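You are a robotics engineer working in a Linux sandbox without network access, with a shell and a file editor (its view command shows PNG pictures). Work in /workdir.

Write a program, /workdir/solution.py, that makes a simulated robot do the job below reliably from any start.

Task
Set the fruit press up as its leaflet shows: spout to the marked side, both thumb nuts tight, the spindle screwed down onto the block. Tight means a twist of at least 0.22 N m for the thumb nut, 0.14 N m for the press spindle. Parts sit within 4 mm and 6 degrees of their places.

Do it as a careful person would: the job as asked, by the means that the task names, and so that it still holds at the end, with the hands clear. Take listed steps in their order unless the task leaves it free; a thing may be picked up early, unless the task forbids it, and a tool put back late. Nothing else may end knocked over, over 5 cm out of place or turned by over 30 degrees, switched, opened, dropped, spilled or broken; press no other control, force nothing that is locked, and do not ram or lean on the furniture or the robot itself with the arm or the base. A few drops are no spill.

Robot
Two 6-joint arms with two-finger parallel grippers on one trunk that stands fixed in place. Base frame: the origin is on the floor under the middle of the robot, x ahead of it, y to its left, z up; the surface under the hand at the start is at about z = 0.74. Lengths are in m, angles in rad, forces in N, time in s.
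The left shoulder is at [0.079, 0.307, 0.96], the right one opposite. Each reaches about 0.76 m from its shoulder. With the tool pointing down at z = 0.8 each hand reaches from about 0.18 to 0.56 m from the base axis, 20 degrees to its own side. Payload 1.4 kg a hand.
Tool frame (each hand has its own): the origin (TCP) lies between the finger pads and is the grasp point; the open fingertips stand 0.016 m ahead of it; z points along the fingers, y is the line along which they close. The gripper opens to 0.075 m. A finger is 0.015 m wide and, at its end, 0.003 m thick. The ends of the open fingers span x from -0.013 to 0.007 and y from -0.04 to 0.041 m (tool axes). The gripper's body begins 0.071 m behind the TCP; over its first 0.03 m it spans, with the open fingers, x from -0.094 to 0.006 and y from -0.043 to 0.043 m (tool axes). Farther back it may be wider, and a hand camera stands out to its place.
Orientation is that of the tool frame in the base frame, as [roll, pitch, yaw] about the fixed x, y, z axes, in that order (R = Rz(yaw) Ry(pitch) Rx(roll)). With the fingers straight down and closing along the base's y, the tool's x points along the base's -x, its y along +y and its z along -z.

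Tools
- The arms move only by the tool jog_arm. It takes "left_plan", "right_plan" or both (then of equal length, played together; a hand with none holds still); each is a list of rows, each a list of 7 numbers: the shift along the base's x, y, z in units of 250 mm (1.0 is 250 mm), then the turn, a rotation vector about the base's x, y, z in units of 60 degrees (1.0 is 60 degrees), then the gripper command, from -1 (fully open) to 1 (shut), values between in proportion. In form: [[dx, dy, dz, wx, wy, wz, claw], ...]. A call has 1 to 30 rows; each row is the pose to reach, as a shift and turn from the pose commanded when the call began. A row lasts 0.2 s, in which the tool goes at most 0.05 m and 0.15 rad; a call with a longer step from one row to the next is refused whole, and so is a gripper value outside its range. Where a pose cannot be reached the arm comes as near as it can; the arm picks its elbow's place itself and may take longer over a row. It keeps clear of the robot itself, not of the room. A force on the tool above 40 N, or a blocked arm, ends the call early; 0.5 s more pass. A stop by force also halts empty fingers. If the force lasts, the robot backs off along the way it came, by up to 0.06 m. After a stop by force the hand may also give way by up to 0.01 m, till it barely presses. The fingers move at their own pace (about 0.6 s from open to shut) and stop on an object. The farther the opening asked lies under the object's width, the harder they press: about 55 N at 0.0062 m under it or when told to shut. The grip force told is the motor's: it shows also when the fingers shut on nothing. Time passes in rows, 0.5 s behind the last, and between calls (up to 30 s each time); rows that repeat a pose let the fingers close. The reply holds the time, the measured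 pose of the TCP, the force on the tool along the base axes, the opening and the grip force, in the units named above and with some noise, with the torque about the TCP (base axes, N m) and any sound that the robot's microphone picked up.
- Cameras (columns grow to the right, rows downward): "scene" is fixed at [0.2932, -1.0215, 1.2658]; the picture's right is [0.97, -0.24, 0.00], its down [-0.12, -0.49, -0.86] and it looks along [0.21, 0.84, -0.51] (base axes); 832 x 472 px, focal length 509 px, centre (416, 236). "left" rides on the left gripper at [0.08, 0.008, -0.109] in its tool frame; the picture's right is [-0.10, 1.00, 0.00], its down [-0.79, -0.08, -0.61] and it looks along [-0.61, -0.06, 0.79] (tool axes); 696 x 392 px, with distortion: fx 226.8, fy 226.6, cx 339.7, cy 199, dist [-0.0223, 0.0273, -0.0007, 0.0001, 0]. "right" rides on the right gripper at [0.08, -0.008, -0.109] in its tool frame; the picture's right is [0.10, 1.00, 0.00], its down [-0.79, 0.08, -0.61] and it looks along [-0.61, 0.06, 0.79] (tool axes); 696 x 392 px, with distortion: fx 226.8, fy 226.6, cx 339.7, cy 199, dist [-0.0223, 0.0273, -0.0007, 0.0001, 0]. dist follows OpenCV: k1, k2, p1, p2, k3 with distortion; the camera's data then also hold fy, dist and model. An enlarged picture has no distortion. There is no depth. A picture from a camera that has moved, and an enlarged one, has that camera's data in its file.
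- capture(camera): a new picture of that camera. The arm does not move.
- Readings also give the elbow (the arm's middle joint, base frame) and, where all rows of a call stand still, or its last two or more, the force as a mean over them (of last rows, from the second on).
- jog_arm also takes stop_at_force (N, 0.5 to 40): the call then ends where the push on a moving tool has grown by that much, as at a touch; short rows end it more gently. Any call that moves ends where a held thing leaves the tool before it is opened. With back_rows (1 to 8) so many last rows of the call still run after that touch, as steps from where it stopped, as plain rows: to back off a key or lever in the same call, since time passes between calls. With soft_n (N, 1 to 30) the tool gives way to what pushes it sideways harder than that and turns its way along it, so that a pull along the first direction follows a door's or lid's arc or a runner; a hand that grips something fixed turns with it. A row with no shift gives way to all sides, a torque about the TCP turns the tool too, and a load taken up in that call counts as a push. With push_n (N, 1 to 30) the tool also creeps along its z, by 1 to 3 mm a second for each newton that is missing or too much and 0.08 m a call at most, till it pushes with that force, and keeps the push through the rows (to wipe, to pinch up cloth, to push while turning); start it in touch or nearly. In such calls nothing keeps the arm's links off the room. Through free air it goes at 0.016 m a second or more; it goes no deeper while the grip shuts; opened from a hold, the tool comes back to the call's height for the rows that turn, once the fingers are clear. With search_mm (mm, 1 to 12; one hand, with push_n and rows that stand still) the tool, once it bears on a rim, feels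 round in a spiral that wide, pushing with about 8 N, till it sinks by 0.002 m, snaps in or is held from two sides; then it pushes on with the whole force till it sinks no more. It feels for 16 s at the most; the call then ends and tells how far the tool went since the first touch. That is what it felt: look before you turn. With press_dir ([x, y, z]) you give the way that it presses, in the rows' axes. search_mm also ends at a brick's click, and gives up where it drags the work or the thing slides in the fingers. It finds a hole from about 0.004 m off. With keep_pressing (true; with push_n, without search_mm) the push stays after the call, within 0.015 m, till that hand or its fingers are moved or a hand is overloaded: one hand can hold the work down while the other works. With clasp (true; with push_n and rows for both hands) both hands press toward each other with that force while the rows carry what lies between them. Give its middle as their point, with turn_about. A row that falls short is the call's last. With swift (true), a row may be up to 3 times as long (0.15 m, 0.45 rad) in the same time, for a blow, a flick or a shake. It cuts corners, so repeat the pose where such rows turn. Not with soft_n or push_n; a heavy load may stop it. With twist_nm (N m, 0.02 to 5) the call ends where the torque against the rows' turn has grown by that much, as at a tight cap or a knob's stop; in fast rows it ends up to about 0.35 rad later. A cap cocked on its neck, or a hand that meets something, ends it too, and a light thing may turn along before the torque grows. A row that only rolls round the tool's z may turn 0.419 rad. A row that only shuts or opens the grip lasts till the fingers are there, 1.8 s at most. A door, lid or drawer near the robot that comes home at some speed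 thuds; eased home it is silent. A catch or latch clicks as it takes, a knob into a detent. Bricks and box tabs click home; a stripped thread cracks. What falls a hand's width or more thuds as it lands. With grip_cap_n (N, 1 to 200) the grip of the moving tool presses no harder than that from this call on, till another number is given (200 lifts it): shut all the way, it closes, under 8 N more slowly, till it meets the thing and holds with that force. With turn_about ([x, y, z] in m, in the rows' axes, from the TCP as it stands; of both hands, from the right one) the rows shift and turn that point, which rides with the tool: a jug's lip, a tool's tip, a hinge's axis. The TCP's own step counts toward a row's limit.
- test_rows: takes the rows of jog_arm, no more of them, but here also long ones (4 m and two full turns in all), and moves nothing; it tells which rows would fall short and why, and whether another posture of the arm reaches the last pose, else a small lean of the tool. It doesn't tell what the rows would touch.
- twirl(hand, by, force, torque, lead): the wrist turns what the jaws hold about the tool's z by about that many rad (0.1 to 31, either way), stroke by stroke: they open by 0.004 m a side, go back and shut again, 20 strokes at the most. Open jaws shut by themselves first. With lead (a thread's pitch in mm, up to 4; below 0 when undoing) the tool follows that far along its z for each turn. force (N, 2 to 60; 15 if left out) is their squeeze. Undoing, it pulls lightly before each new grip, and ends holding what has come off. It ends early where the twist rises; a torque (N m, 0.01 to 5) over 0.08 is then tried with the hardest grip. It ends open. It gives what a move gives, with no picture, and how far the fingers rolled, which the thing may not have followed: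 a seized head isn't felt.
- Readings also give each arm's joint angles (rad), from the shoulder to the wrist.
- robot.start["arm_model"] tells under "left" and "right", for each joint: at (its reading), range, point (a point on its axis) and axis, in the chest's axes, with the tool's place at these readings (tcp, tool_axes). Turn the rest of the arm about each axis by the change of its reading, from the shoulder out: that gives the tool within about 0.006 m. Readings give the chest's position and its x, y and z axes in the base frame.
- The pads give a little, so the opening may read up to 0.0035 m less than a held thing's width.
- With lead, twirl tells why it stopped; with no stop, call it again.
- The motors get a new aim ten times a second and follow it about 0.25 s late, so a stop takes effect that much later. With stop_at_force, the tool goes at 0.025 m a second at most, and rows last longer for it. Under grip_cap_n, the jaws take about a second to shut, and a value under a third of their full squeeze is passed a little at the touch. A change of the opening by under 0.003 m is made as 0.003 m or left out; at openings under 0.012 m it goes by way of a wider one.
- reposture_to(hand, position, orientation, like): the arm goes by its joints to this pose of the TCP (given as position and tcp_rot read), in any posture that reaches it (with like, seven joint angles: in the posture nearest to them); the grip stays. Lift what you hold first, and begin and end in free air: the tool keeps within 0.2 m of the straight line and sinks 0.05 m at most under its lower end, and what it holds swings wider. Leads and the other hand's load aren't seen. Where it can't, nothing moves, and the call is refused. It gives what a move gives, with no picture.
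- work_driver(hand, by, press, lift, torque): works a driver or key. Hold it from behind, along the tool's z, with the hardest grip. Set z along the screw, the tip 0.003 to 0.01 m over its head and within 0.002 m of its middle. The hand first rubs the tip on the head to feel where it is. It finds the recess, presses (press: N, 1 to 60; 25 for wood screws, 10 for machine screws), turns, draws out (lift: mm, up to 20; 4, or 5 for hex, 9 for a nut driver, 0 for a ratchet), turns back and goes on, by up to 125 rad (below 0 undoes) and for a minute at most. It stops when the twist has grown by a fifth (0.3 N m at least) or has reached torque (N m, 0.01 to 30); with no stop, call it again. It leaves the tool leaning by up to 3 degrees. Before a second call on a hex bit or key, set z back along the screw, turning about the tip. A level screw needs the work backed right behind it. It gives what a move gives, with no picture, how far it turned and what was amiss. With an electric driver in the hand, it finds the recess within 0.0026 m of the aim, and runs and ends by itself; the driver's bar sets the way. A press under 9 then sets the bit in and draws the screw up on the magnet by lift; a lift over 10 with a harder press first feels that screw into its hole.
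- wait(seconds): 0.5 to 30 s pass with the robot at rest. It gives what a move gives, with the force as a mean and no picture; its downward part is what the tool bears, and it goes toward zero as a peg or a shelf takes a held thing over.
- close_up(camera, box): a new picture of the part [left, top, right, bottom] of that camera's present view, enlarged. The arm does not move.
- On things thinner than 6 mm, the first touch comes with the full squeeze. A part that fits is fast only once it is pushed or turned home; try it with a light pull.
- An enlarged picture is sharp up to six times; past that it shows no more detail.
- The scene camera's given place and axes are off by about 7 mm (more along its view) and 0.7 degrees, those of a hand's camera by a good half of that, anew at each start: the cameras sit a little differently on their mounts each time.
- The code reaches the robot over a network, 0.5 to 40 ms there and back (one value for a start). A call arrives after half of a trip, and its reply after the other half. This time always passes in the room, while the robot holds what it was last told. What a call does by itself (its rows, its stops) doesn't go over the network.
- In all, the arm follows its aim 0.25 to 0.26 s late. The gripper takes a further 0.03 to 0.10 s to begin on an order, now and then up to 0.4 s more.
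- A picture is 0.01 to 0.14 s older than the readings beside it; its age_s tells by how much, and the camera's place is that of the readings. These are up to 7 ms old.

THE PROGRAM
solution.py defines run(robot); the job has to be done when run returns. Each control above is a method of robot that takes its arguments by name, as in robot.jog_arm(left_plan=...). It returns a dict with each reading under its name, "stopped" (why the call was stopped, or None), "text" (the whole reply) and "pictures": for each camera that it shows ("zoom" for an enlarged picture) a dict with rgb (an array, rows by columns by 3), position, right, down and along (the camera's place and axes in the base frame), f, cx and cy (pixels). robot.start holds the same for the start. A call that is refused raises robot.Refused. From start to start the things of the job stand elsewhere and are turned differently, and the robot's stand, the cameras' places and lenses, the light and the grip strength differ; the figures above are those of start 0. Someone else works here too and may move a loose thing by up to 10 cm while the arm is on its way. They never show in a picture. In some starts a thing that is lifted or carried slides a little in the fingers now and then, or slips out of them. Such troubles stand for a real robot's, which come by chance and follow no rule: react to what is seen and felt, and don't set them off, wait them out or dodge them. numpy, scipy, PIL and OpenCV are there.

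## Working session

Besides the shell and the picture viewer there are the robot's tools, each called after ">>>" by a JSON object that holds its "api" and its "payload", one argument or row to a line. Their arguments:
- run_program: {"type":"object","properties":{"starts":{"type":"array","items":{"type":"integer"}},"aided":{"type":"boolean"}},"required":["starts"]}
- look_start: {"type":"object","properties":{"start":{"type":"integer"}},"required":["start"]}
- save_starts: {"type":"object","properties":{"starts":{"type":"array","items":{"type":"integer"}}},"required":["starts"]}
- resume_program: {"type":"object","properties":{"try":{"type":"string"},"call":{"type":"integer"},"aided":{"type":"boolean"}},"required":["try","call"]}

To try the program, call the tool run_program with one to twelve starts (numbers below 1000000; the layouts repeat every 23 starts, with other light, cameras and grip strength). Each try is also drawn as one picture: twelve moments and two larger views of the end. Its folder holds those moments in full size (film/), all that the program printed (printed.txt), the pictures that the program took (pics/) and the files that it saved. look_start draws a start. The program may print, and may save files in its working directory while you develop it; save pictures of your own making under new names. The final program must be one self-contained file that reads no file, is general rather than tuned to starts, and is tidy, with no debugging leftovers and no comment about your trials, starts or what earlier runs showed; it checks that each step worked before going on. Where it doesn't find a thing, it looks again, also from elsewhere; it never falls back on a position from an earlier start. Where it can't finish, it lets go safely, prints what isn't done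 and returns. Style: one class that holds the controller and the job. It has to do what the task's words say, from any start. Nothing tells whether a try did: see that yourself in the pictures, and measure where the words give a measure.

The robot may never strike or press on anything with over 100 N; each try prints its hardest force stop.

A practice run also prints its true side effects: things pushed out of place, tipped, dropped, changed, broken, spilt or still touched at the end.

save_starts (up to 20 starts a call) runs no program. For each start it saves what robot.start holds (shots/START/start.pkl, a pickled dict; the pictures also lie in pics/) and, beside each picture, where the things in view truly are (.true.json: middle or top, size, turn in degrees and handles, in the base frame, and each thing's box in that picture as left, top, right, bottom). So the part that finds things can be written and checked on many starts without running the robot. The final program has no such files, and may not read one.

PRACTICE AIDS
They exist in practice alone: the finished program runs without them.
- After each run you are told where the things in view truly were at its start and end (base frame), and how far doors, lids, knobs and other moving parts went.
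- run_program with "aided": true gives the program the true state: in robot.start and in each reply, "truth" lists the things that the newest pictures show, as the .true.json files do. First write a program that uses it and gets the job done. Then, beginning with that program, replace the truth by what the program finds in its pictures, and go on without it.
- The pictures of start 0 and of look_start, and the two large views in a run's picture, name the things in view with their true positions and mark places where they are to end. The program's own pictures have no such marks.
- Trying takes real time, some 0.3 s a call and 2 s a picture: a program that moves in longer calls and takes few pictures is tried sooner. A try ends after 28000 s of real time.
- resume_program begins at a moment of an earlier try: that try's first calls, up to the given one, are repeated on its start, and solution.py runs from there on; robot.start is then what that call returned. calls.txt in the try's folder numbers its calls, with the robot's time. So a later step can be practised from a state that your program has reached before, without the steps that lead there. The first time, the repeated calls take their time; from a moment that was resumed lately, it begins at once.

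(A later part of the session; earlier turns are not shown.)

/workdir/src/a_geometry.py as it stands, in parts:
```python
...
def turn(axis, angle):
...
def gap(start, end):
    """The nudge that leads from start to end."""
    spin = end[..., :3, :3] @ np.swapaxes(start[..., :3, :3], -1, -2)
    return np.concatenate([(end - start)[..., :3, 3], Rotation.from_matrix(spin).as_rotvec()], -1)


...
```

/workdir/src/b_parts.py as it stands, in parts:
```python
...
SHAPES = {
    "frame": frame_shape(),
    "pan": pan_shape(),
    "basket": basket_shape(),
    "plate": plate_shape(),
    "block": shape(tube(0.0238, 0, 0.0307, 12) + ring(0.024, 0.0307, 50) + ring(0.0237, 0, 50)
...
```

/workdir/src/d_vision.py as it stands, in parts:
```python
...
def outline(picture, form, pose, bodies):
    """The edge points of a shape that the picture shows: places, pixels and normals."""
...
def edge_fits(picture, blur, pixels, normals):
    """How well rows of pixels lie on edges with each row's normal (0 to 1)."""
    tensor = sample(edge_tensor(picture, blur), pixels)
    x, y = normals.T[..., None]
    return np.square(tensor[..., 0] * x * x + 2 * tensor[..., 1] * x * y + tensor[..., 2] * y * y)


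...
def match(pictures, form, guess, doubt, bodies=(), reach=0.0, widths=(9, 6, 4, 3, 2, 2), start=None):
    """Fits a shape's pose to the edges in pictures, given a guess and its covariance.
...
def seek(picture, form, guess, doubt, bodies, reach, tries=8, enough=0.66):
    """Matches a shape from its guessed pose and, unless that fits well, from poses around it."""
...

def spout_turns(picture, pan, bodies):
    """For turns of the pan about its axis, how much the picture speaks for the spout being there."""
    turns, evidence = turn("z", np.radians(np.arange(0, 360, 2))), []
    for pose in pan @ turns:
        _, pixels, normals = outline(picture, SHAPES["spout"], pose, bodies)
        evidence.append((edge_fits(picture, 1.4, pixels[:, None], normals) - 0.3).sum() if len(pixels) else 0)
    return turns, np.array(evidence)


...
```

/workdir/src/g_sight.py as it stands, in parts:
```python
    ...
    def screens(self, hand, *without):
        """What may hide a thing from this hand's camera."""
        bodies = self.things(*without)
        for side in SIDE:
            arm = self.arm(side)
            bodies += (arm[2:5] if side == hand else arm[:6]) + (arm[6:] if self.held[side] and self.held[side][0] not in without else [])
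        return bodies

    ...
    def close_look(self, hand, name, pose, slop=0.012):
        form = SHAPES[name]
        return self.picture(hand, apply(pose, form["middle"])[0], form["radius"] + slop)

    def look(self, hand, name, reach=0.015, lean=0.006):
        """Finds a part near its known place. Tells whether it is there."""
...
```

```bash
cd /workdir; cat src/g_sight.py src/h_find.py
```

```text
    # Seeing.

    def picture(self, hand, point=None, radius=None):
        """A picture of a hand's camera, enlarged around a point if one is given."""
        lens, pose = self.lenses[hand], self.tool(hand) @ self.mount(hand)
        size = np.array(lens["rgb"].shape[1::-1])
        middle, half = size / 2, size / 2
        if point is not None:
            local = apply(inv(pose), point)[0]
            depth = max(local[2], 0.02)
            half = half * np.clip(radius * lens["f"] * norm(local) / depth ** 2 / half[1], 1 / 6, 1)
            middle = np.clip(local[:2] / depth * lens["f"] + [lens["cx"], lens["cy"]], half, size - half)
        edges = np.r_[middle - half, middle + half].round().astype(int).tolist()
        shot = self.robot.close_up(camera=hand, box=edges)["pictures"]["zoom"]
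        return dict(rgb=shot["rgb"], features=features(shot["rgb"]), tensors={}, f=shot["f"], pose=pose,
                    centre=np.array([shot["cx"], shot["cy"]]) - 0.5)

    def screens(self, hand, *without):
        """What may hide a thing from this hand's camera."""
        bodies = self.things(*without)
        for side in SIDE:
            arm = self.arm(side)
            bodies += (arm[2:5] if side == hand else arm[:6]) + (arm[6:] if self.held[side] and self.held[side][0] not in without else [])
        return bodies

    def view(self, hand, name, pose, unlike=(), beside=(), margin=0.03, with_frame=False):
        """Takes a hand's camera to where it sees a thing well, unlike the given eyes, and clear of beside."""
        form = SHAPES[name]
        point = apply(pose, form["middle"])[0]
        nearest = max(0.2, 2.2 * form["radius"])
        if with_frame:
            point, nearest = (point + 2 * apply(self.places["frame"], (0, 0, 0.09))[0]) / 3, 0.3
        low, high = (nearest, -PI, 0.4, -0.5, 0.3, -0.4), (nearest + 0.25, PI, 1.35, 0.5, 0.5, 0.4)
        far, bearing, down, roll, up, aside = self.random.uniform(low, high, (5000, 6)).T
        cameras = (shift(*point) @ turn("z", bearing) @ turn("y", PI / 2 + down) @ turn("z", PI / 2 + roll)
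                   @ shift(z=-far) @ turn("x", -up) @ turn("y", aside))
        joints = self.joints_for(hand, cameras @ inv(self.mount(hand)))
        costs = norm((joints - self.joints(hand)) * EFFORT, axis=1) + 2 * far + 0.5 * abs(down - 0.85)
        for eye in unlike:
            costs += np.exp(-(1 - abs(unit(cameras[:, :3, 3] - point) @ unit(eye - point))) / 0.2)
        order = np.flatnonzero(slack(joints) > 0.08)
        order = order[np.argsort(costs[order])[:240]]
        others = self.things(name) + self.arm(OTHER[hand]) + list(beside)
        obstacles = self.obstacles(hand) + list(beside) + [(form, pose)]
        order = order[clearance(self.arm(hand, joints[order]), obstacles) > margin][:50]
        points = apply(pose, form["points"][::len(form["points"]) // 40])
        for index in order:
            costs[index] += 1.5 * blocked(others, cameras[index, :3, 3], points).mean()
        return any(self.travel(hand, joints[index]) for index in order[np.argsort(costs[order])[:4]])

    def find_fingers(self, hand):
        """Measures how the camera sits on its mount, from where it sees the open fingertips."""
        picture = self.picture(hand, apply(self.tool(hand), (0, 0, 0.006))[0], 0.036)
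        picture["pose"] = mount = self.mounts[hand]
        guesses = shift(*np.outer(mount[:3, 2], np.linspace(-0.009, 0.009, 7)))
        tips, _, score = max((match([picture], FINGERTIPS, guess, spread(0.004, 0.004, 0.002, 0.002), reach=0.012)
                              for guess in guesses), key=lambda fit: fit[2])
        if score > 0.62:
            self.mounts[hand] = shift(*-tips[:3, 3]) @ mount
        return score

    def sight(self, hand, slop):
        """Looks at the frame, and corrects the arms' readings by what is seen. Tells whether it was made out."""
        picture = self.picture(hand, apply(self.bench, (0, 0, 0.08))[0], 0.13 + 0.01 * slop)
        doubt = carried(slop ** 2 * spread(0.005, 0.005, 0.015, 0.015), (self.bench - picture["pose"])[:3, 3])
        bodies = self.screens(hand, "frame")
        seen, covariance, score = seek(picture, SHAPES["frame"], self.bench, doubt, bodies, 0.025 * slop, 16 * slop)
        self.note("sight", hand, score, mm(gap(self.bench, seen)))
        if score < 0.58 or shown(picture, SHAPES["frame"], seen, bodies) < 0.6:
            return False
        self.add_sight(hand, picture, seen, covariance)
        return True

    def add_sight(self, hand, picture, seen, covariance):
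        covariance = covariance + carried(spread(0.0006, 0.0006, 0.0016, 0.0016), (seen - picture["pose"])[:3, 3])
        self.sights.append((hand, self.joints(hand), inv(picture["pose"]) @ seen, inv(np.linalg.cholesky(covariance))))
        self.calibrate()
        face = apply(seen, [(-0.07, -0.08, 0.0135), (0.07, -0.08, 0.0135)])
        if in_view(picture, project(picture, face)).all() and unit(face[0] - picture["pose"][:3, 3]) @ seen[:3, 1] > 0.35:
            self.letterings.append(lettering(picture, seen))

    def calibrate(self):
        """Fits both arms' errors and the frame's place to all the sights of the frame."""
        frame, count = self.places["frame"], len(ERROR_SPREAD)
        groups = {hand: [np.array(column) for column in zip(*(s[1:] for s in self.sights if s[0] == hand))]
                  for hand in SIDE}

        def unpack(values):
            errors = dict(zip(SIDE, USUAL_ERRORS + values[3:].reshape(2, count) * ERROR_SPREAD))
            return nudge(frame, np.r_[values[:2], 0, 0, 0, values[2]] * 0.1), errors

        def misses(values):
            place, errors = unpack(values)
            result = [values]
            for hand, first in self.first_joints.items():
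                drift = true_links(hand, first, errors[hand])[-1] - links(hand, first)[-1]
                result.append(drift[:3, 3] / 0.006)
                if groups[hand]:
                    joints, seen, weights = groups[hand]
                    mount = nudge(EYE, np.r_[0, 0, 0, errors[hand][18:]]) @ self.mounts[hand]
                    cameras = true_links(hand, joints, errors[hand])[-1] @ mount
                    result.append((weights @ gap(place, cameras @ seen)[..., None]).ravel())
            return np.concatenate(result)

        start = np.r_[0, 0, 0, np.ravel([(self.errors[hand] - USUAL_ERRORS) / ERROR_SPREAD for hand in SIDE])]
        fit = least_squares(misses, start, loss="soft_l1", f_scale=2.5, max_nfev=10)
        self.bench, self.errors = unpack(fit.x)
        self.places["frame"] = self.bench

    def learn_arm(self, hand):
        """Views the frame from several sides, so that the arm's errors become known."""
        eyes, count = [], 0
        for _ in range(12):
            self.view(hand, "frame", self.bench, eyes, margin=0.04)
            eyes.append((self.tool(hand) @ self.mount(hand))[:3, 3])
            count += self.sight(hand, 1 if count else 2)
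            if count == 5:
                return self.park(hand)
        raise RuntimeError("the press frame can't be made out")

    def close_look(self, hand, name, pose, slop=0.012):
        form = SHAPES[name]
        return self.picture(hand, apply(pose, form["middle"])[0], form["radius"] + slop)

    def look(self, hand, name, reach=0.015, lean=0.006):
        """Finds a part near its known place. Tells whether it is there."""
        form, guess, bodies = SHAPES[name], self.places[name], self.screens(hand, name)
        doubt = spread(0.6 * reach, 0.002 + 0.03 * lean, max(lean, 0.08 * (name == "spindle")), 0.3 if "nut" in name else 0.08)
        picture = self.close_look(hand, name, guess, reach)
        pose, _, score = seek(picture, form, guess, doubt, bodies, reach, 8 + int(100 * lean))
        self.note("look", hand, name, guess, pose, score)
        if score > 0.5:
            self.places[name] = pose
        return score > 0.5

    def bearing(self, hand):
        """The move that takes a camera from its reckoned place to where the frame shows it to be, with its covariance."""
        frame = self.places["frame"]
        picture = self.picture(hand, apply(frame, (0, 0, 0.095))[0], 0.135)
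        doubt = carried(spread(0.003, 0.003, 0.006, 0.006), frame[:3, 3] - picture["pose"][:3, 3])
        seen, covariance, score = seek(picture, SHAPES["frame"], frame, doubt, self.screens(hand, "frame"), 0.008, 3, 0.6)
        self.note("bearing", hand, "frame", frame, seen, score)
        return (frame @ inv(seen), covariance) if score > 0.45 else (EYE, doubt)

    def gauge(self, name, guess, hands, doubt):
        """Measures a part's pose against the frame, with the cameras of these hands. None if it isn't seen."""
        information, pull, scores = inv(doubt), np.zeros(6), []
        for hand in hands:
            fix, blur = self.bearing(hand)
            picture = self.close_look(hand, name, inv(fix) @ guess)
            picture["pose"] = fix @ picture["pose"]
            pose, covariance, score = seek(picture, SHAPES[name], guess, 2 * doubt, self.screens(hand, name), 0.01, 4, 0.6)
            self.note("gauge", hand, name, guess, pose, score)
            if score > 0.45:
                ray = np.r_[pose[:3, 3] - picture["pose"][:3, 3], 0, 0, 0]
                weight = inv(covariance + carried(blur, pose[:3, 3] - self.places["frame"][:3, 3])
                             + np.outer(ray, ray) * 0.005 ** 2 + spread(0.0001, 0.0001, 0.003, 0.003))
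                information, pull = information + weight, pull + weight @ gap(guess, pose)
                scores.append(score)
        return nudge(guess, np.linalg.solve(information, pull)) if scores else None

    def note(self, *items):
        pass
    # Finding.

    def spots(self, hand, picture, name):
        """Points over the table at which a picture shows a patch of a thing's colour."""
        tone, anchor, size, _ = LOOKS[name]
        eye, ground = picture["pose"][:3, 3], apply(self.bench, TABLE_MAP.reshape(-1, 3))
        for support, top in (("frame", BASE_TOP), ("rest", 0.0414)):
            if support in self.places and support != name:
                ground[distance(SHAPES[support], apply(inv(self.places[support]), ground) + [0, 0, 0.01]) < 0, 2] += top
        points = ground + [0, 0, apply(lying(name), anchor)[0, 2]]
        behind = eye + (points - eye) * ((ground[:, 2:] + 0.007 - eye[2]) / (points[:, 2:] - eye[2]))
        pixels = project(picture, points)
        seen = in_view(picture, pixels)
        seen[seen] = ~blocked(self.screens(hand, name), eye, behind[seen], 0.005)
        if seen.sum() < 300:
            return []
        colours = sample(picture["features"], pixels.reshape(*TABLE_MAP.shape[:2], 2))
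        seen, points = seen.reshape(colours.shape[:2]), points.reshape(colours.shape)
        return [points[cell] for cell in patches(colours - np.median(colours[seen], 0), seen, tone, size / CELL)]

    def fits_in(self, name, pose):
        """Whether a thing could stand at a pose without being inside another."""
        return clearance([(SHAPES[name], pose)], self.things(name), 0) > -0.009

    def scan(self, hand, names):
        """Looks for things in all that a hand's camera sees from where it is."""
        overview = self.picture(hand)
        for name in names:
            form, reach, bodies = SHAPES[name], 0.015 + 1.3 * LOOKS[name][2], self.screens(hand, name)
            for point in self.spots(hand, overview, name)[:3]:
                picture = self.picture(hand, point, 1.2 * form["radius"] + reach)
                doubt = spread(reach, 0.005, 0.05 if name == "spindle" else 0.01, 0.2)
                pose, _, score = recognise(picture, form, standing(name, point), doubt, bodies, reach)
                share = shown(picture, form, pose, bodies)
                self.note("scan", hand, name, point, pose, score, share)
                if score > self.scores[name] and share > 0.55 and self.fits_in(name, pose):
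                    self.places[name], self.scores[name] = pose, score
                if self.scores[name] > SURE:
                    break

    def spot_frame(self, hand):
        """Looks for the frame with a camera that may point well off its readings. Tells whether it was seen."""
        for point in self.spots(hand, self.picture(hand), "frame")[:2]:
            picture = self.picture(hand, point + [0, 0, 0.05], 0.2)
            eye = picture["pose"][:3, 3]
            guesses = []
            for error in np.linspace(-0.2, 0.2, 7):
                tip = nudge(shift(*eye), np.r_[0, 0, 0, error * unit(np.cross(point - eye, (0, 0, 1)))]) @ shift(*-eye)
                ray = apply(tip, point)[0] - eye
                guesses.extend(inv(tip) @ standing("frame", eye + ray * (point - eye)[2] / min(ray[2], -0.05)))
            bodies = self.screens(hand, "frame")
            seen, covariance, score = recognise(picture, SHAPES["frame"], guesses, spread(0.05, 0.05, 0.06, 0.1), bodies, 0.06, 10)
            share = shown(picture, SHAPES["frame"], seen, bodies)
            self.note("scan", hand, "frame", point, seen, score, share)
            if score > 0.6 and share > 0.7:
                self.places.setdefault("frame", shift(*seen[:2, 3], TABLE_Z) @ turn("z", yaw_of(seen)))
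                self.add_sight(hand, picture, seen, covariance)
                return True
        return False

    def lookouts(self, hands=SIDE):
        """Takes the hands from one high outlook over the table to the next."""
        for base, lift, elbow in LOOKOUTS:
            for hand in hands:
                joints = np.array([base * SIDE[hand], lift, elbow, 1.5, 0, 0])
                if clearance(self.arm(hand, joints), self.obstacles(hand)) > 0.025 and self.travel(hand, joints):
                    yield hand

    def nearer_first(self, pose):
        return sorted(SIDE, key=lambda hand: norm((pose - shoulder(hand))[:2, 3]))

    def tour(self, poses):
        """Takes a hand's camera close to each of these places on the table."""
        for pose in poses:
            for hand in self.nearer_first(pose):
                self.park(OTHER[hand])
                if self.view(hand, "pan", shift(*pose[:2, 3], TABLE_Z)):
                    yield hand

    def inspect(self, name, lean=0.006):
        """Takes a close look at a thing, from elsewhere if need be, and forgets its place unless it is there."""
        eyes = []
        near, far = self.nearer_first(self.places[name])
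        for hand in (near, near, far):
            self.park(OTHER[hand])
            if self.view(hand, name, self.places[name], eyes):
                eyes.append((self.tool(hand) @ self.mount(hand))[:3, 3])
                if self.look(hand, name, 0.025, lean) and self.fits_in(name, self.places[name]):
                    return True
        self.lost[name] = self.places.pop(name)
        return False

    def find(self, *names):
        """Looks for things: where they were, from the outlooks, and from close by all over the table."""
        for hand in SIDE:
            self.park(hand)
        fence, self.fence = self.fence, (self.fence[0], TALLEST)
        grid = self.bench @ shift(*np.mgrid[-0.5:0.51:0.2, -0.2:0.25:0.22].reshape(2, -1))
        last = [self.lost[name] for name in names if name in self.lost]
        try:
            for viewpoints in (self.tour(last), self.lookouts(), self.tour(grid), self.lookouts()):
                missing = [name for name in names if name not in self.places]
                if not missing:
                    break
                self.scores = dict.fromkeys(missing, 0.53)
                for hand in viewpoints:
                    self.scan(hand, [name for name in missing if self.scores[name] <= SURE])
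                    if min(self.scores.values()) > SURE:
                        break
                for name in missing:
                    if name in self.places and name != "leaflet":
                        self.inspect(name)
        finally:
            self.fence = fence

    def review(self, names):
        """Checks from above that loose things still stand where they did, and finds those that don't."""
        unseen = [name for name in names if name in self.places]
        for hand in SIDE:
            self.park(hand)
        for _, hand in zip(range(4), self.lookouts()):
            for name in list(unseen):
                form, pose, bodies = SHAPES[name], self.places[name], self.screens(hand, name)
                camera = dict(self.lenses[hand], pose=self.tool(hand) @ self.mount(hand))
                camera["centre"] = np.array([camera["cx"], camera["cy"]])
                if shown(camera, form, pose, bodies) > 0.6:
                    picture = self.close_look(hand, name, pose, 0.02)
                    score = seek(picture, form, pose, spread(0.008, 0.004, 0.01, 0.03), bodies, 0.02, 3, 0.5)[2]
                    self.note("review", hand, name, score)
                    if score > 0.5:
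                        unseen.remove(name)
            if not unseen:
                break
        for name in unseen:
            self.inspect(name)
        missing = [name for name in names if name not in self.places]
        if missing:
            self.find(*missing)

    def survey(self):
        """Finds the frame and its marked side, learns the arms' errors from it, and finds all other things."""
        for hand in SIDE:
            self.park(hand)
        for hand in SIDE:
            for _ in self.lookouts([hand]):
                self.find_fingers(hand)
                if self.spot_frame(hand):
                    break
            else:
                raise RuntimeError("the press frame is not to be seen")
            self.park(hand)
        self.fence = (0.22, TALLEST)
        for hand in SIDE:
            self.learn_arm(hand)
        if max(self.letterings, default=1) < 0.12:
            self.places["frame"] = self.bench @ turn("z", PI)
        self.note("letters", np.round(self.letterings, 2))
        self.find(*list(LOOKS)[1:])
        self.fence = (0.5, -1)
```

```bash
cd /workdir; cat src/i_move.py
```

```text
    # Planning the moves of parts.

    def stance_costs(self, hand, part, poses, rise):
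        """What it costs to stand at each grip of a part in each pose, to back off and to rise from there."""
        tools = poses[:, None] @ part["grips"]
        stages = np.array([tools, tools @ shift(z=-RUN_UP / 2), tools @ shift(z=-RUN_UP), shift(z=rise) @ tools])
        joints = self.joints_for(hand, stages)
        free = slack(joints).min(0)
        costs = np.where((free > 0.03 * part["spare"]) & (abs(tools[..., 2, 1]) < 0.4), 0.15 / (abs(free) + 0.05), np.inf)
        index = np.nonzero(np.isfinite(costs))
        if len(index[0]):
            bodies = self.arm(hand, joints[(slice(None), *index)], part["gape"])[:6]
            rooms = clearance(bodies, self.things(part["name"]), TABLE_Z - 0.003)
            room = np.minimum(rooms.min(0), rooms[2] - 0.006)
            costs[index] += np.where(room > 0.0025 * part["spare"], 0.005 / (abs(room) + 1e-9), np.inf)
            costs[index] += 0.3 * (1 + tools[index][:, 2, 2])
        return costs + part["penalties"] / 2

    def seat_costs(self, hand, part, seats):
        """The stance costs at a seat, for grips that also leave a straight way between it and free air."""
        costs = self.stance_costs(hand, part, seats, part["depth"] + HOVER)
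        costs[:, part["penalties"] >= ROUGH] = np.inf
        index = np.nonzero(np.isfinite(costs))
        if len(index[0]):
            offsets = EXITS @ self.bench[:3, :3].T + [0, 0, part["depth"] + HOVER]
            poses = rigid(np.eye(3), offsets)[:, :, None] @ seats[index[0]]
            joints = self.joints_for(hand, poses @ part["grips"][index[1]])
            bodies = self.arm(hand, joints, part["gape"])[:6] + [(SHAPES[part["name"]], poses)]
            rooms = np.where(slack(joints) > 0.03 * part["spare"], clearance(bodies, self.things(part["name"])), 0)
            room = np.where(rooms > MARGIN, np.minimum.accumulate(rooms, axis=1), 0).max((0, 1))
            costs[index] += np.where(room > 0.006 * part["spare"], 0.004 / (abs(room) + 1e-9), np.inf)
        return costs

    def seat_of(self, name):
        """Where a part belongs: on the frame's axes, drawn halfway to the middle of the part that it sits on."""
        part, frame = PARTS[name], self.places["frame"]
        below = (inv(frame) @ self.places[part["on"]])[:2, 3]
        return frame @ shift(*(below if name == "spindle" else below / 2)) @ part["at"]

    def free_spots(self, name, count):
        """Poses in which a part could be put down on the table for a new grip."""
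        x, y, spin = self.random.uniform((-0.42, -0.24, -PI), (0.42, 0.12, PI), (20 * count, 3)).T
        spots = self.bench @ shift(x, y) @ turn("z", spin) @ lying(name)
        above = np.array([spots, shift(z=0.08) @ spots])
        return spots[clearance([(SHAPES[name], above)], self.things(name), 0).min(0) > 0.03][:count]

    def choose_grip(self, name):
        """The hand and tool pose to take a part with: for its seat if that is easy, else for a stop on the table."""
        part, options = PARTS[name], []
        starts, seats = self.places[name] @ part["turns"], self.seat_of(name) @ part["seatings"]
        for hand in SIDE:
            takes = self.stance_costs(hand, part, starts, LIFT)
            totals = takes + np.minimum(self.seat_costs(hand, part, seats).min(0), DETOUR)
            first, grip = np.unravel_index(np.argmin(totals), totals.shape)
            options.append((totals[first, grip], hand, starts[first] @ part["grips"][grip]))
        cost, hand, tool = min(options, key=lambda option: option[0])
        if np.isinf(cost):
            raise RuntimeError(f"no hand can reach the {name}")
        self.note("plan", name, (cost, hand, tool, tool, True))
        return hand, tool

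    def choose_end(self, hand):
        """Where the held part goes next, and whether that is its seat or a spot on the table for a new grip."""
        name, pose = self.held[hand]
        part, seat = PARTS[name], self.seat_of(name)
        hold = dict(part, grips=inv(pose)[None], penalties=np.zeros(1), spare=0.2)
        seats = seat @ (FINE_WAYS if len(part["seatings"]) > 2 else part["seatings"])
        costs = self.seat_costs(hand, hold, seats)[:, 0]
        best = (costs.min(), seats[np.argmin(costs)], True)
        if best[0] > DETOUR + 1:
            puts = {side: self.seat_costs(side, part, seat @ part["seatings"]).min(0) for side in SIDE}
            good = {side: np.argsort(costs)[:60] for side, costs in puts.items()}
            for number, spot in enumerate(self.free_spots(name, 400)):
                if number > 60 and best[0] < DETOUR + 2:
                    break
                ways = spot @ part["turns"]
                drops = self.stance_costs(hand, hold, ways, LIFT)[:, 0] + 1
                if drops.min() + 1 < best[0]:
                    again = min((self.stance_costs(side, dict(part, grips=part["grips"][some], penalties=part["penalties"][some]),
                                                   ways, LIFT) + puts[side][some]).min() for side, some in good.items())
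                    best = min(best, (drops.min() + again, ways[np.argmin(drops)], False), key=lambda end: end[0])
        if np.isinf(best[0]):
            raise RuntimeError(f"there is no place for the {name}")
        self.note("plan", name, (best[0], hand, best[1] @ inv(pose), best[1], best[2]))
        return best[1:]

    # Moving parts.

    def holder(self, name):
        return next((hand for hand, load in self.held.items() if load and load[0] == name), None)

    def take(self, name, hand, goal):
        """Grips a part at a tool pose, following the part if it stands a little off, and lifts it."""
        part = PARTS[name]
        self.park(OTHER[hand])
        self.worker, self.gape[hand] = hand, part["gape"]
        if not self.travel(hand, self.joints_for(hand, goal @ shift(z=-RUN_UP))):
            raise InterruptedError(f"no way to the {name}")
        for back in (0.025, 0):
            before = self.places[name]
            if not self.look(hand, name):
                raise InterruptedError(f"the {name} is not where it was")
            spin = 0 if len(part["turns"]) > 2 else gap(before, self.places[name])[5]
            goal = shift(*self.places[name][:3, 3]) @ turn("z", spin) @ shift(*-before[:3, 3]) @ goal
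            self.glide(hand, goal @ shift(z=-back), 0.3)
        self.settle(hand, goal)
        width = self.jaws(hand, 0, grip_cap_n=200)
        self.note("took", hand, name, width)
        if not part["widths"].min() / 4 < width < part["widths"].max() + 0.008:
            raise InterruptedError(f"the fingers missed the {name}")
        self.held[hand] = (name, squeezed(name, inv(self.tool(hand)) @ self.places.pop(name)))
        self.aims[hand] = self.read_pose(hand)
        self.glide(hand, shift(z=LIFT) @ goal, 0.25)
        self.settle(hand, shift(z=LIFT) @ goal, 0.003)
        self.check_hold(hand)
        return hand

    def check_hold(self, hand):
        """Looks how a part lies in the fingers. Tells whether it was made out there."""
        name, pose = self.held[hand]
        guess = self.tool(hand) @ pose
        for slop in (1, 3):
            seen, _, score = seek(self.close_look(hand, name, guess), SHAPES[name], guess,
                                  slop ** 2 * spread(0.002, 0.002, 0.04, 0.04), self.screens(hand, name), 0.008 * slop, 4 * slop)
            self.note("hold", hand, name, guess, seen, score)
            if score > 0.5:
                self.held[hand] = (name, inv(self.tool(hand)) @ seen)
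                return True
        return False

    def tool_for(self, hand, pose):
        """The tool pose that brings the held part to a pose."""
        return pose @ inv(self.held[hand][1])

    def let_go(self, hand):
        name, pose = self.held[hand]
        self.relax(hand)
        tool = self.tool(hand)
        self.places[name], self.held[hand] = tool @ pose, None
        self.jaws(hand, PARTS[name]["gape"])
        self.glide(hand, tool @ shift(z=-RUN_UP), 0.3)

    def put_down(self, hand, spot):
        name = self.held[hand][0]
        if not self.travel(hand, self.joints_for(hand, self.tool_for(hand, shift(z=LIFT) @ spot))):
            raise InterruptedError(f"no way to put the {name} down")
        self.check_hold(hand)
        self.glide(hand, self.tool_for(hand, shift(z=0.01) @ spot), 0.2)
        self.glide(hand, self.tool_for(hand, shift(z=-0.003) @ spot), 0.15)
        self.let_go(hand)
        self.places[name] = spot
        if not self.look(hand, name):
            raise InterruptedError(f"the {name} is not where it was put")

    def measure_load(self, hand, hands):
        name, pose = self.held[hand]
        seen = self.gauge(name, self.tool(hand) @ pose, hands, spread(0.003, 0.003, 0.04, 0.04))
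        if seen is None:
            raise InterruptedError(f"the {name} can't be made out in the hand")
        self.held[hand] = (name, inv(self.tool(hand)) @ seen)
        return seen

    def lower(self, hand, seat, start):
        """Lowers the held part from a height into its seat, wiggling where it catches. Tells how high it stays."""
        def height():
            return (inv(seat) @ self.tool(hand) @ self.held[hand][1])[2, 3]

        def lead():
            return self.read_pose(hand)[2, 3] - self.aims[hand][2, 3]

        free, wiggles = lead(), [(0.0012 + 0.0002 * step, 2.4 * step) for step in range(10)]
        for level in np.r_[start - 0.003, start - 0.006, np.arange(start - 0.009, 0, -0.007), -0.003, -0.003]:
            self.glide(hand, self.tool_for(hand, shift(z=level) @ seat), 0.15)
            while height() > max(level, 0) + 0.0035 and lead() > free + 0.008:
                self.note("caught", height(), lead() - free)
                if not wiggles:
                    return height()
                radius, bearing = wiggles.pop(0)
                aside = shift(radius * np.cos(bearing), radius * np.sin(bearing), height() - 0.001)
                self.settle(hand, self.tool_for(hand, seat @ aside), 0.0012)
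            self.note("miss", self.held[hand][0], gap(self.tool(hand) @ self.held[hand][1], seat))
        return height()

    def insert(self, hand, seat):
        """Lines the held part up over its seat and lowers it in."""
        name, watcher = self.held[hand][0], OTHER[hand]
        depth = PARTS[name]["depth"]
        above = self.joints_for(hand, self.tool_for(hand, shift(z=depth + HOVER) @ seat))
        path = self.arm(hand, above)[:6] + self.arm(hand, self.joints_for(hand, self.tool_for(hand, seat)))[:6]
        eye = (self.tool(hand, above) @ self.mount(hand))[:3, 3]
        if not self.travel(hand, above):
            raise InterruptedError(f"no way to the seat of the {name}")
        self.check_hold(hand)
        brink = shift(z=depth + 0.004) @ seat
        hands = [hand, watcher] if self.view(watcher, name, brink, [eye], path, with_frame=True) else [hand]
        for _ in range(4):
            miss = gap(self.measure_load(hand, hands), brink)
            self.note("miss", name, miss)
            if norm(miss[:2]) < 0.0012 and abs(miss[2]) < 0.004 and norm(miss[3:5]) < 0.02:
                break
            self.settle(hand, self.tool_for(hand, brink), 0.0004)
        if self.lower(hand, seat, depth + 0.004) > 0.0035:
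            self.settle(hand, self.tool_for(hand, shift(z=depth + HOVER) @ seat), 0.002)
            raise InterruptedError(f"the {name} doesn't go in")
        self.let_go(hand)
        seen = self.gauge(name, self.places[name], hands, spread(0.003, 0.003, 0.03, 0.04))
        self.note("seated", name, seen, seat)
        if seen is None:
            raise InterruptedError(f"the {name} is not in its seat")
        self.places[name] = seen

    def seated(self, name):
        if name not in self.places:
            return False
        pose = inv(self.seat_of(name)) @ self.places[name]
        askew = abs(wrap(yaw_of(pose), 2 * PI / len(PARTS[name]["seatings"]))) if len(PARTS[name]["seatings"]) < 3 else 0
        return norm(pose[:2, 3]) < 0.0035 and pose[2, 3] < 0.005 and max(lean_of(pose), askew) < 0.075

    def back_off(self, hand):
        """Opens an empty hand and draws it back from whatever it is at."""
        self.relax(hand)
        self.jaws(hand, min(max(self.gape[hand], self.reading[hand + "_grip_width"] + 0.02), FULL_GAPE))
        self.glide(hand, shift(z=0.01) @ self.tool(hand) @ shift(z=-RUN_UP), 0.3)

    def set_aside(self, hand):
        """Puts a held part on a free spot of the table."""
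        name, pose = self.held[hand]
        hold = dict(PARTS[name], grips=inv(pose)[None], penalties=np.zeros(1), spare=0.2)
        ways = np.vstack([spot @ hold["turns"] for spot in self.free_spots(name, 100)])
        self.put_down(hand, ways[np.argmin(self.stance_costs(hand, hold, ways, LIFT))])

    def recover(self, name, mishaps):
        """Gets the hands free after a mishap and finds the part again, unless it is still well held."""
        hand = self.holder(name)
        if hand:
            self.relax(hand)
            if not self.check_hold(hand) and self.reading[hand + "_grip_width"] < 0.0015:
                return self.lose(hand)
            if mishaps % 3 == 0:
                self.set_aside(hand)
            return
        if self.worker:
            self.back_off(self.worker)
        seat = self.seat_of(name)
        if name in self.lost and name not in self.places and norm((self.lost[name] - seat)[:2, 3]) < 0.015:
            self.places[name] = shift(*seat[:3, 3]) @ turn("z", yaw_of(self.lost[name]))
        if name in self.places and not self.inspect(name) and norm((self.lost[name] - seat)[:2, 3]) < 0.015:
            self.places[name] = self.lost[name]
            self.inspect(name, 0.15)

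    def install(self, name):
        """Brings a part to its seat, by way of the table where the first grip doesn't suit, and tightens it."""
        mishaps = recovered = 0
        for _ in range(20):
            try:
                if recovered < mishaps:
                    recovered = mishaps
                    self.recover(name, mishaps)
                if not self.holder(name) and name not in self.places:
                    self.worker = None
                    self.find(name)
                    if name not in self.places:
                        raise RuntimeError(f"the {name} is not to be found")
                if self.seated(name):
                    return self.screw(name) if name in THREADS else None
                hand = self.holder(name) or self.take(name, *self.choose_grip(name))
                end, final = self.choose_end(hand)
                self.insert(hand, end) if final else self.put_down(hand, end)
            except InterruptedError as mishap:
                print(f"Trying again: {mishap}")
                mishaps += 1
        raise RuntimeError(f"the {name} didn't get to its place")
```

```bash
cd /workdir; cat src/k_screw.py src/m_job.py src/z_run.py dev/devp.py dev/e10.py dev/e11.py dev/hook.py
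```

```text
    # Screwing.

    def sweep(self, name):
        """The hand, tilt and range of headings for strokes about a part's upright axis."""
        thread, step = THREADS[name], np.radians(5)
        headings = np.arange(-36, 36) * step
        points = apply(self.seat_of(name), [(0, 0, thread["grip"]), (0, 0, thread["grip"] - thread["travel"])])
        tools = np.array([turning_grip(name, point, headings[:, None], TILTS) for point in points])
        options = []
        for hand in SIDE:
            joints = self.joints_for(hand, np.array([*tools, tools[0] @ shift(z=-0.03)]))
            free = slack(joints).min(0)
            costs = np.where(free > 0.03, 0.15 / (abs(free) + 0.05) + 0.5 * (1 - np.cos(TILTS)), np.inf)
            index = np.nonzero(np.isfinite(costs))
            if len(index[0]):
                bodies = self.arm(hand, joints[(slice(None), *index)], thread["gape"])
                room = clearance(bodies, self.things(name)).min(0)
                costs[index] += np.where(room > 0.002, 0.003 / (abs(room) + 1e-9), np.inf)
            for span in thread["spans"]:
                worst = np.max([np.roll(costs, -count, 0) for count in range(span + 1)], 0)
                last, tilt = np.unravel_index(np.argmin(worst), worst.shape)
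                options.append((worst[last, tilt] + 25 / span, hand, TILTS[tilt], headings[last], span * step))
        if np.isinf(min(options)[0]):
            raise RuntimeError(f"no hand can turn the {name}")
        self.note("sweep", name, min(options))
        return min(options)[1:]

    def twist(self, hand, point):
        """The torque that resists a clockwise turn about the upright axis through a point."""
        lever = self.tool(hand)[:3, 3] - point
        return self.reading[hand + "_moment"][2] + np.cross(lever, self.reading[hand + "_contact_force"])[2]

    def swing(self, hand, name, point, tilt, heading, sink=0.0, **options):
        """Turns the tool about the upright axis through a point to a heading, sinking on the way."""
        share = np.linspace(0, 1, 13)
        start = heading + wrap(heading_of(self.tool(hand)) - heading)
        arc = shift(z=-sink * share) @ turning_grip(name, point, start + share * (heading - start), tilt)
        arc = nudge(arc, (1 - share[:, None]) ** 3 * gap(arc[0], self.tool(hand)))
        return self.play(hand, self.paced(hand, self.joints_for(hand, arc), 0.85 if options else 1.0), **options)

    def grip_point(self, hand, name):
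        """Looks at a part on its thread, and tells where on the thread's axis to pinch it."""
        if not self.look(hand, name, 0.006):
            raise InterruptedError(f"the {name} is not on its thread")
        return apply(self.places[name], (0, 0, 0.02))[0] + [0, 0, THREADS[name]["grip"] - 0.02]

    def cinch(self, hand, point, step, room, twist):
        """Turns a gripped part on in small steps, for so much room. Tells whether it stood the twist."""
        spin = shift(*point) @ turn("z", -step) @ shift(*-point)
        for _ in range(int(room / step)):
            slipped = self.play(hand, np.tile(self.joints_for(hand, spin @ self.tool(hand)), (3, 1)), twist_nm=2)
            self.note("cinch", self.twist(hand, point), heading_of(self.tool(hand)), self.reading[hand + "_grip_width"])
            if slipped or self.twist(hand, point) > twist:
                return not slipped
        return False

    def screw(self, name):
        """Turns a part down its thread, stroke by stroke, and cinches it once it resists."""
        thread = THREADS[name]
        hand, tilt, last, span = self.sweep(name)
        self.park(OTHER[hand])
        self.worker, self.gape[hand] = hand, thread["gape"]
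        point = apply(self.places[name], (0, 0, thread["grip"]))[0]
        if not self.travel(hand, self.joints_for(hand, turning_grip(name, point, last + span / 2, tilt) @ shift(z=-0.03))):
            raise InterruptedError(f"no way to the {name}")
        self.glide(hand, turning_grip(name, self.grip_point(hand, name), last + span / 2, tilt), 0.3)
        point = self.grip_point(hand, name)
        frictions, resists = [], False
        for _ in range(int(2 * PI * (thread["travel"] / thread["pitch"] + 2) / (span - 0.3))):
            first, end = last + span, last
            if name == "spindle":
                first, end = first - (first - yaw_of(self.places[name])) % (PI / 2), last + 0.13
            self.swing(hand, name, point, tilt, first)
            point = (point + self.grip_point(hand, name)) / 2
            if name == "spindle":
                first += wrap(yaw_of(self.places[name]) - first, PI / 2)
            self.settle(hand, turning_grip(name, point, first, tilt), 0.002)
            if self.jaws(hand, 0, grip_cap_n=45 if resists else 28) < 0.015:
                raise InterruptedError(f"the fingers missed the {name}")
            self.aims[hand] = self.read_pose(hand)
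            friction = np.clip(np.median(frictions or [0.15]), 0.08, 0.3)
            tight = resists and self.cinch(hand, point, thread["step"], 0.6, friction + thread["twist"])
            if resists:
                resists = False
            else:
                sink = thread["pitch"] * (first - end) / (2 * PI) + 0.002
                resists = self.swing(hand, name, point, tilt, end, sink, twist_nm=thread["twist"])
                frictions += [] if resists else [self.twist(hand, point)]
            angle = wrap(first - heading_of(self.tool(hand)))
            self.note("stroke", hand, name, angle, resists, self.twist(hand, point), point[2] - thread["grip"] - TABLE_Z)
            self.jaws(hand, thread["gape"])
            sink = thread["pitch"] * angle / (2 * PI)
            point[2] -= sink
            self.places[name] = self.places[name] @ shift(z=-sink) @ turn("z", -angle)
            if tight:
                left = self.grip_point(hand, name)[2] - thread["grip"] - self.seat_of(name)[2, 3] + thread["travel"]
                self.note("tight", name, left, friction)
                self.glide(hand, self.tool(hand) @ shift(z=-RUN_UP), 0.3)
                if left > 0.004:
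                    raise InterruptedError(f"the {name} binds before it is down")
                return
        raise InterruptedError(f"the {name} doesn't get tight")
    # The job.

    def withdraw(self):
        """Puts down what is held, and takes both hands clear of the press."""
        for hand in SIDE:
            for step in (self.set_aside, self.let_go, self.park):
                try:
                    if self.held[hand] or step == self.park:
                        step(hand)
                except InterruptedError as mishap:
                    print(f"While withdrawing: {mishap}")

    def work(self):
        waiting = list(PARTS)
        try:
            self.survey()
            for name in PARTS:
                if name != "pan":
                    self.review(waiting + ["rest"])
                self.install(name)
                waiting.remove(name)
                self.worker = None
            print("The press is set up.")
        except (RuntimeError, InterruptedError) as trouble:
            print(f"Giving up: {trouble}. Not done: {', '.join(waiting)}.")
        self.withdraw()
def run(robot):
    Press(robot).work()
class Dev(Press):
    def __init__(s,robot):
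        s.spy=Spy(robot); d=pickle.loads(SNAP) if SNAP else {}
        if d: s.spy.start=dict(robot.start); s.spy.start['pictures']=d['lenses']; s.spy.n=d.pop('n')
        Press.__init__(s,s.spy); s.t0=time.time(); s.__dict__.update(d)
        s.spy.extra=lambda: dict(places=dict(s.places),errors=dict(s.errors),mounts=dict(s.mounts),reading={k:v for k,v in s.reading.items() if k not in('pictures','text','arm_model')},held=dict(s.held))
    def true(s,name,near):
        c=[truepose(t) for t in s.spy.truth if NAMES.get(t['name'])==name.split()[0]]
        return min(c,key=lambda P:norm(P[:3,3]-near[:3,3])) if c else None
    def vs(s,name,pose):
        T=s.true(name,pose); F=s.true('frame',EYE)
        if F is not None: s.F=F
        if T is None or not hasattr(s,'F'): return ''
        return 'vs true '+str(mm(gap(T,s.F@inv(s.places['frame'])@pose)))
    def note(s,what,*a):
        head=f'[{s.spy.n} {s.spy.t:.0f}s] {what}'
        if what in('look','bearing','gauge','hold'):
            h,n,g,p,sc=a; s.spy.log[-1].update(tag=what,fit=(n,g,p,sc)); print(head,h,n,round(sc,2),mm(gap(g,p)),s.vs(n,p) if what in('gauge','look') else '')
        elif what=='scan':
            h,n,pt,p,sc,sh=a; s.spy.log[-1].update(tag=what,fit=(n,p,p,sc)); print(head,h,n,round(sc,2),round(sh,2),p[:3,3],s.vs(n,p) if 'frame' in s.places and sc>.5 else '')
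        elif what=='plan':
            n,b=a; T=b[2]; print(head,n,b[1],'cost',round(b[0],2),'final' if b[4] else f'stage {b[3][:2,3]}','tilt',round(np.degrees(np.arccos(np.clip(-T[2,2],-1,1)))),'heading',round(np.degrees(np.arctan2(T[1,1],T[0,1]))-90),'at',apply(inv(s.places[n])@T,PINCH)[0] if n in s.places else '')
        elif what=='miss': h=[h for h in SIDE if s.held[h]][0]; print(head,a[0],mm(a[1]),'F',s.reading[h+'_contact_force'],s.vs(a[0],s.tool(h)@s.held[h][1]))
        elif what=='seated': print(head,a[0],None if a[1] is None else (mm(gap(a[2],a[1])),s.vs(a[0],a[1]),'z',round(float(a[1][2,3]-.74),4)))
        else: print(head,*[round(float(x),4) if isinstance(x,float) else x for x in a])
    def seeded(s):
        s.places=true_places(s.spy.truth); F=s.F=s.places['frame']
        for y in np.arange(.21,.4,.01):
            Lf=F@shift(.05,y,0)
            if clearance([(SHAPES[n],p) for n,p in s.places.items()],[(SHAPES['leaflet'],Lf)],0)>.015: break
        s.places['leaflet']=Lf
        for h in SIDE:
            s.travel(h,np.array([0,-.5,1.7,1.5,0,0])); print('fingers',s.find_fingers(h)); s.park(h)
        for h in SIDE: s.learn_arm(h)
        print('frame',mm(gap(F,s.places['frame']))); D=s.places['frame']@inv(F)
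        s.places={k:v if k=='frame' else D@v for k,v in s.places.items()}
    KEEP=('places','sights','held','gape','errors','mounts','first_joints','aims','F','random')
    def snap(s,label=''):
        d={k:getattr(s,k) for k in s.KEEP if hasattr(s,k)}; d['lenses']={h:{k:(v if k!='rgb' else np.zeros(v.shape[:2]+(0,))) for k,v in p.items()} for h,p in s.lenses.items()}
        d['n']=s.spy.n; pickle.dump(d,open(f'snap{s.spy.n}.pkl','wb')); print('SNAP',s.spy.n,label); flush()
    def done(s,tail=0):
        print('real',round(time.time()-s.t0),'sim',s.spy.t,'calls',s.spy.n,'in calls',round(sum(l['real'] for l in s.spy.log))); s.spy.save(); flush(tail)
def run(robot):
    p=Dev(robot); inst=p.install
    def install(n):
        print('INSTALL',n); inst(n); flush()
    p.install=install
    try: p.work()
    except Exception: print(traceback.format_exc())
    finally:
        for l in _out:
            if l.startswith(('Trying','Giving','Traceback','The press','While')): _print(l[:150] if l[:5]!='Trace' else l[-300:])
        p.done(1)
class Stop(Exception): pass
_inst=Dev.install
def _i(s,n):
    if n=='basket': raise Stop()
    _inst(s,n)
Dev.install=_i


import pickle, time, traceback
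np.set_printoptions(precision=4, suppress=True, linewidth=200)
NAMES={'slatted press basket':'basket','juice pan':'pan','pressing plate':'plate','packing block':'block','cross beam':'beam','thumb nut':'nut','spindle rest':'rest','press spindle':'spindle','press frame':'frame'}
def truepose(t):
    c=np.array(t['centre'],float); Y=turn('z',np.radians(t['yaw']))
    if t['name']=='press spindle': return shift(*c)@Y@turn('x',np.radians(t['tilt']))@shift(z=-.048)
    c[2]-=t['size'][2]/2
    if t['tilt']==0: c[2]=t['foot_top_z'][0]
    return shift(*c)@Y@shift(y=.016*(t['name']=='juice pan'))
class Spy:
    def __init__(s,robot):
        s.robot=robot; s.start=robot.start; s.Refused=robot.Refused; s.log=[]; s.tag=None; s.truth=robot.start.get('truth',[]); s.n=0; s.extra=None; s.t=0
    def __getattr__(s,name):
        def f(**k):
            t=time.time(); r=getattr(s.robot,name)(**k); s.n+=1
            e={a:b for a,b in r.items() if a!='pictures'}; e['pictures']={c:{a:b for a,b in p.items() if a!='rgb'} for c,p in r.get('pictures',{}).items()}
            s.log.append(dict(n=s.n,name=name,tag=s.tag,args=k,r=e,real=time.time()-t,extra=s.extra() if s.extra and name=='close_up' else None))
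            if r.get('truth'): s.truth=r['truth']
            if 'time_s' in r: s.t=r['time_s']
            if r.get('stopped'): print(f'  [{s.n}] stopped:',r['stopped'])
            for line in r.get('text','').split('\n'):
                if name not in('close_up','capture') and not line.startswith(('left_','right_','time_s','chest','truth','left joints','right joints','stops so far','stopped in')) and line.strip(): print(f'  [{s.n}] text:',line[:300])
            return r
        return f
    def save(s): pickle.dump(s.log,open('log.pkl','wb'))
def true_places(truth):
    out={}; k=0
    for t in truth:
        n=NAMES.get(t['name'])
        if n=='nut': k+=1; n=f'nut {k}'
        if n: out[n]=truepose(t)
    return out
def mm(g): return np.round(np.r_[g[:3]*1000,np.degrees(g[3:])],1).tolist()
_print=print; _out=[]
def print(*a,**k):
    _out.append(' '.join(str(x) for x in a))
def flush(tail=0):
    open('dev.txt','w').write('\n'.join(_out)+'\n')
    for l in (_out[-tail:] if tail else []): _print(l[:200])
```

```bash
cd /workdir; cat dev/c7.py; python - <<'P'
import re
def sub(f,a,b,n=1):
    s=open(f).read(); assert s.count(a)>=1,(f,a); open(f,'w').write(s.replace(a,b) if n==0 else s.replace(a,b,n))
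sub('src/d_vision.py','''def spout_turns(picture, pan, bodies):
    """For turns of the pan about its axis, how much the picture speaks for the spout being there."""
    turns, evidence = turn("z", np.radians(np.arange(0, 360, 2))), []
    for pose in pan @ turns:
        _, pixels, normals = outline(picture, SHAPES["spout"], pose, bodies)
        evidence.append((edge_fits(picture, 1.4, pixels[:, None], normals) - 0.3).sum() if len(pixels) else 0)
    return turns, np.array(evidence)
''','''def by_spout(picture, pan, bodies):
    """The pan's pose turned to where the picture shows its spout, or None if it isn't plain to see."""
    poses, evidence = pan @ turn("z", np.radians(np.arange(0, 360, 2))), []
    for pose in poses:
        _, pixels, normals = outline(picture, SHAPES["spout"], pose, bodies)
        evidence.append((edge_fits(picture, 1.4, pixels[:, None], normals) - 0.3).sum() if len(pixels) else 0)
    return poses[np.argmax(evidence)] if max(evidence) > 11 else None


def make_out(picture, name, guess, doubt, bodies, reach, tries, enough=0.66):
    """Seeks a part. The pan's round rim fits at any turn, so its spout is sought apart from it."""
    fit = seek(picture, SHAPES[name], guess, doubt, bodies, reach, tries, enough)
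    turned = by_spout(picture, fit[0], bodies) if name == "pan" and fit[2] > 0.4 else None
    if turned is not None and abs(gap(fit[0], turned)[5]) > 0.04:
        return match([picture], SHAPES[name], turned, doubt, bodies, 0, (4, 3, 2, 2))
    return fit
''')
sub('src/g_sight.py','''    def look(self, hand, name, reach=0.015, lean=0.006):
        """Finds a part near its known place. Tells whether it is there."""
        form, guess, bodies = SHAPES[name], self.places[name], self.screens(hand, name)
''','''    def look(self, hand, name, reach=0.015, lean=0.006, wholly=False):
        """Finds a part near its known place. Tells whether it is there and, wholly, whether its turn shows too."""
        guess, bodies = self.places[name], self.screens(hand, name)
''')
sub('src/g_sight.py','''seek(picture, form, guess, doubt, bodies, reach, 8 + int(100 * lean))''','''make_out(picture, name, guess, doubt, bodies, reach, 8 + int(100 * lean))''')
sub('src/g_sight.py','''        return score > 0.5

    def bearing''','''        return score > 0.5 and not (wholly and name == "pan" and by_spout(picture, pose, bodies) is None)

    def bearing''')
sub('src/g_sight.py','''seek(picture, SHAPES[name], guess, 2 * doubt,''','''make_out(picture, name, guess, 2 * doubt,''')
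sub('src/h_find.py','''self.look(hand, name, 0.025, lean) and''','''self.look(hand, name, 0.025, lean, True) and''')
sub('src/i_move.py','''seek(self.close_look(hand, name, guess), SHAPES[name], guess,
                                  slop''','''make_out(self.close_look(hand, name, guess), name, guess,
                                      slop''')
P
grep -n "def gauge" -A18 src/g_sight.py
```

```text
from lib import *
for run in sys.argv[1:]:
    L=load(run); P,_=restore(run); out=[]; F=None
    for l in L:
        for t in l['r'].get('truth') or []:
            if t['name']=='press frame': F=truepose(t)
        if l.get('fit') and l['fit'][0]=='pan' and l['fit'][3]>.45 and l['tag']!='bearing':
            pic=spypic(l); x=l['extra']; P.places=dict(x['places']); P.errors=x['errors']; P.mounts=x['mounts']; P.held=x['held']; P.reading=x['reading']
            B=P.screens(pic['hand'],'pan'); pose,_,sc=match([pic],SHAPES['pan'],l['fit'][2],spread(.004,.004,.02,.05),B,.006)
            T=[truepose(t) for t in l['r']['truth'] if t['name']=='juice pan']
            if not T: continue
            T=P.places['frame']@inv(F)@T[0]; t0=time.time(); turns,ev=spout_turns(pic,pose,B)
            e=np.degrees(wrap(np.array([yaw_of(pose@t) for t in turns])-yaw_of(T))); near=abs(e)<6
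            out.append(f"{l['tag'][0]}{l['n']}:{ev[near].max():.0f}/{ev[~near].max():.0f}"+('' if near[ev.argmax()] else f'!{e[ev.argmax()]:.0f}'))
    print(run,*out,round(time.time()-t0,1))
145:    def gauge(self, name, guess, hands, doubt):
146-        """Measures a part's pose against the frame, with the cameras of these hands. None if it isn't seen."""
147-        information, pull, scores = inv(doubt), np.zeros(6), []
148-        for hand in hands:
149-            fix, blur = self.bearing(hand)
150-            picture = self.close_look(hand, name, inv(fix) @ guess)
151-            picture["pose"] = fix @ picture["pose"]
152-            pose, covariance, score = make_out(picture, name, guess, 2 * doubt, self.screens(hand, name), 0.01, 4, 0.6)
153-            self.note("gauge", hand, name, guess, pose, score)
154-            if score > 0.45:
155-                ray = np.r_[pose[:3, 3] - picture["pose"][:3, 3], 0, 0, 0]
156-                weight = inv(covariance + carried(blur, pose[:3, 3] - self.places["frame"][:3, 3])
157-                             + np.outer(ray, ray) * 0.005 ** 2 + spread(0.0001, 0.0001, 0.003, 0.003))
158-                information, pull = information + weight, pull + weight @ gap(guess, pose)
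159-                scores.append(score)
160-        return nudge(guess, np.linalg.solve(information, pull)) if scores else None
161-
162-    def note(self, *items):
163-        pass
```

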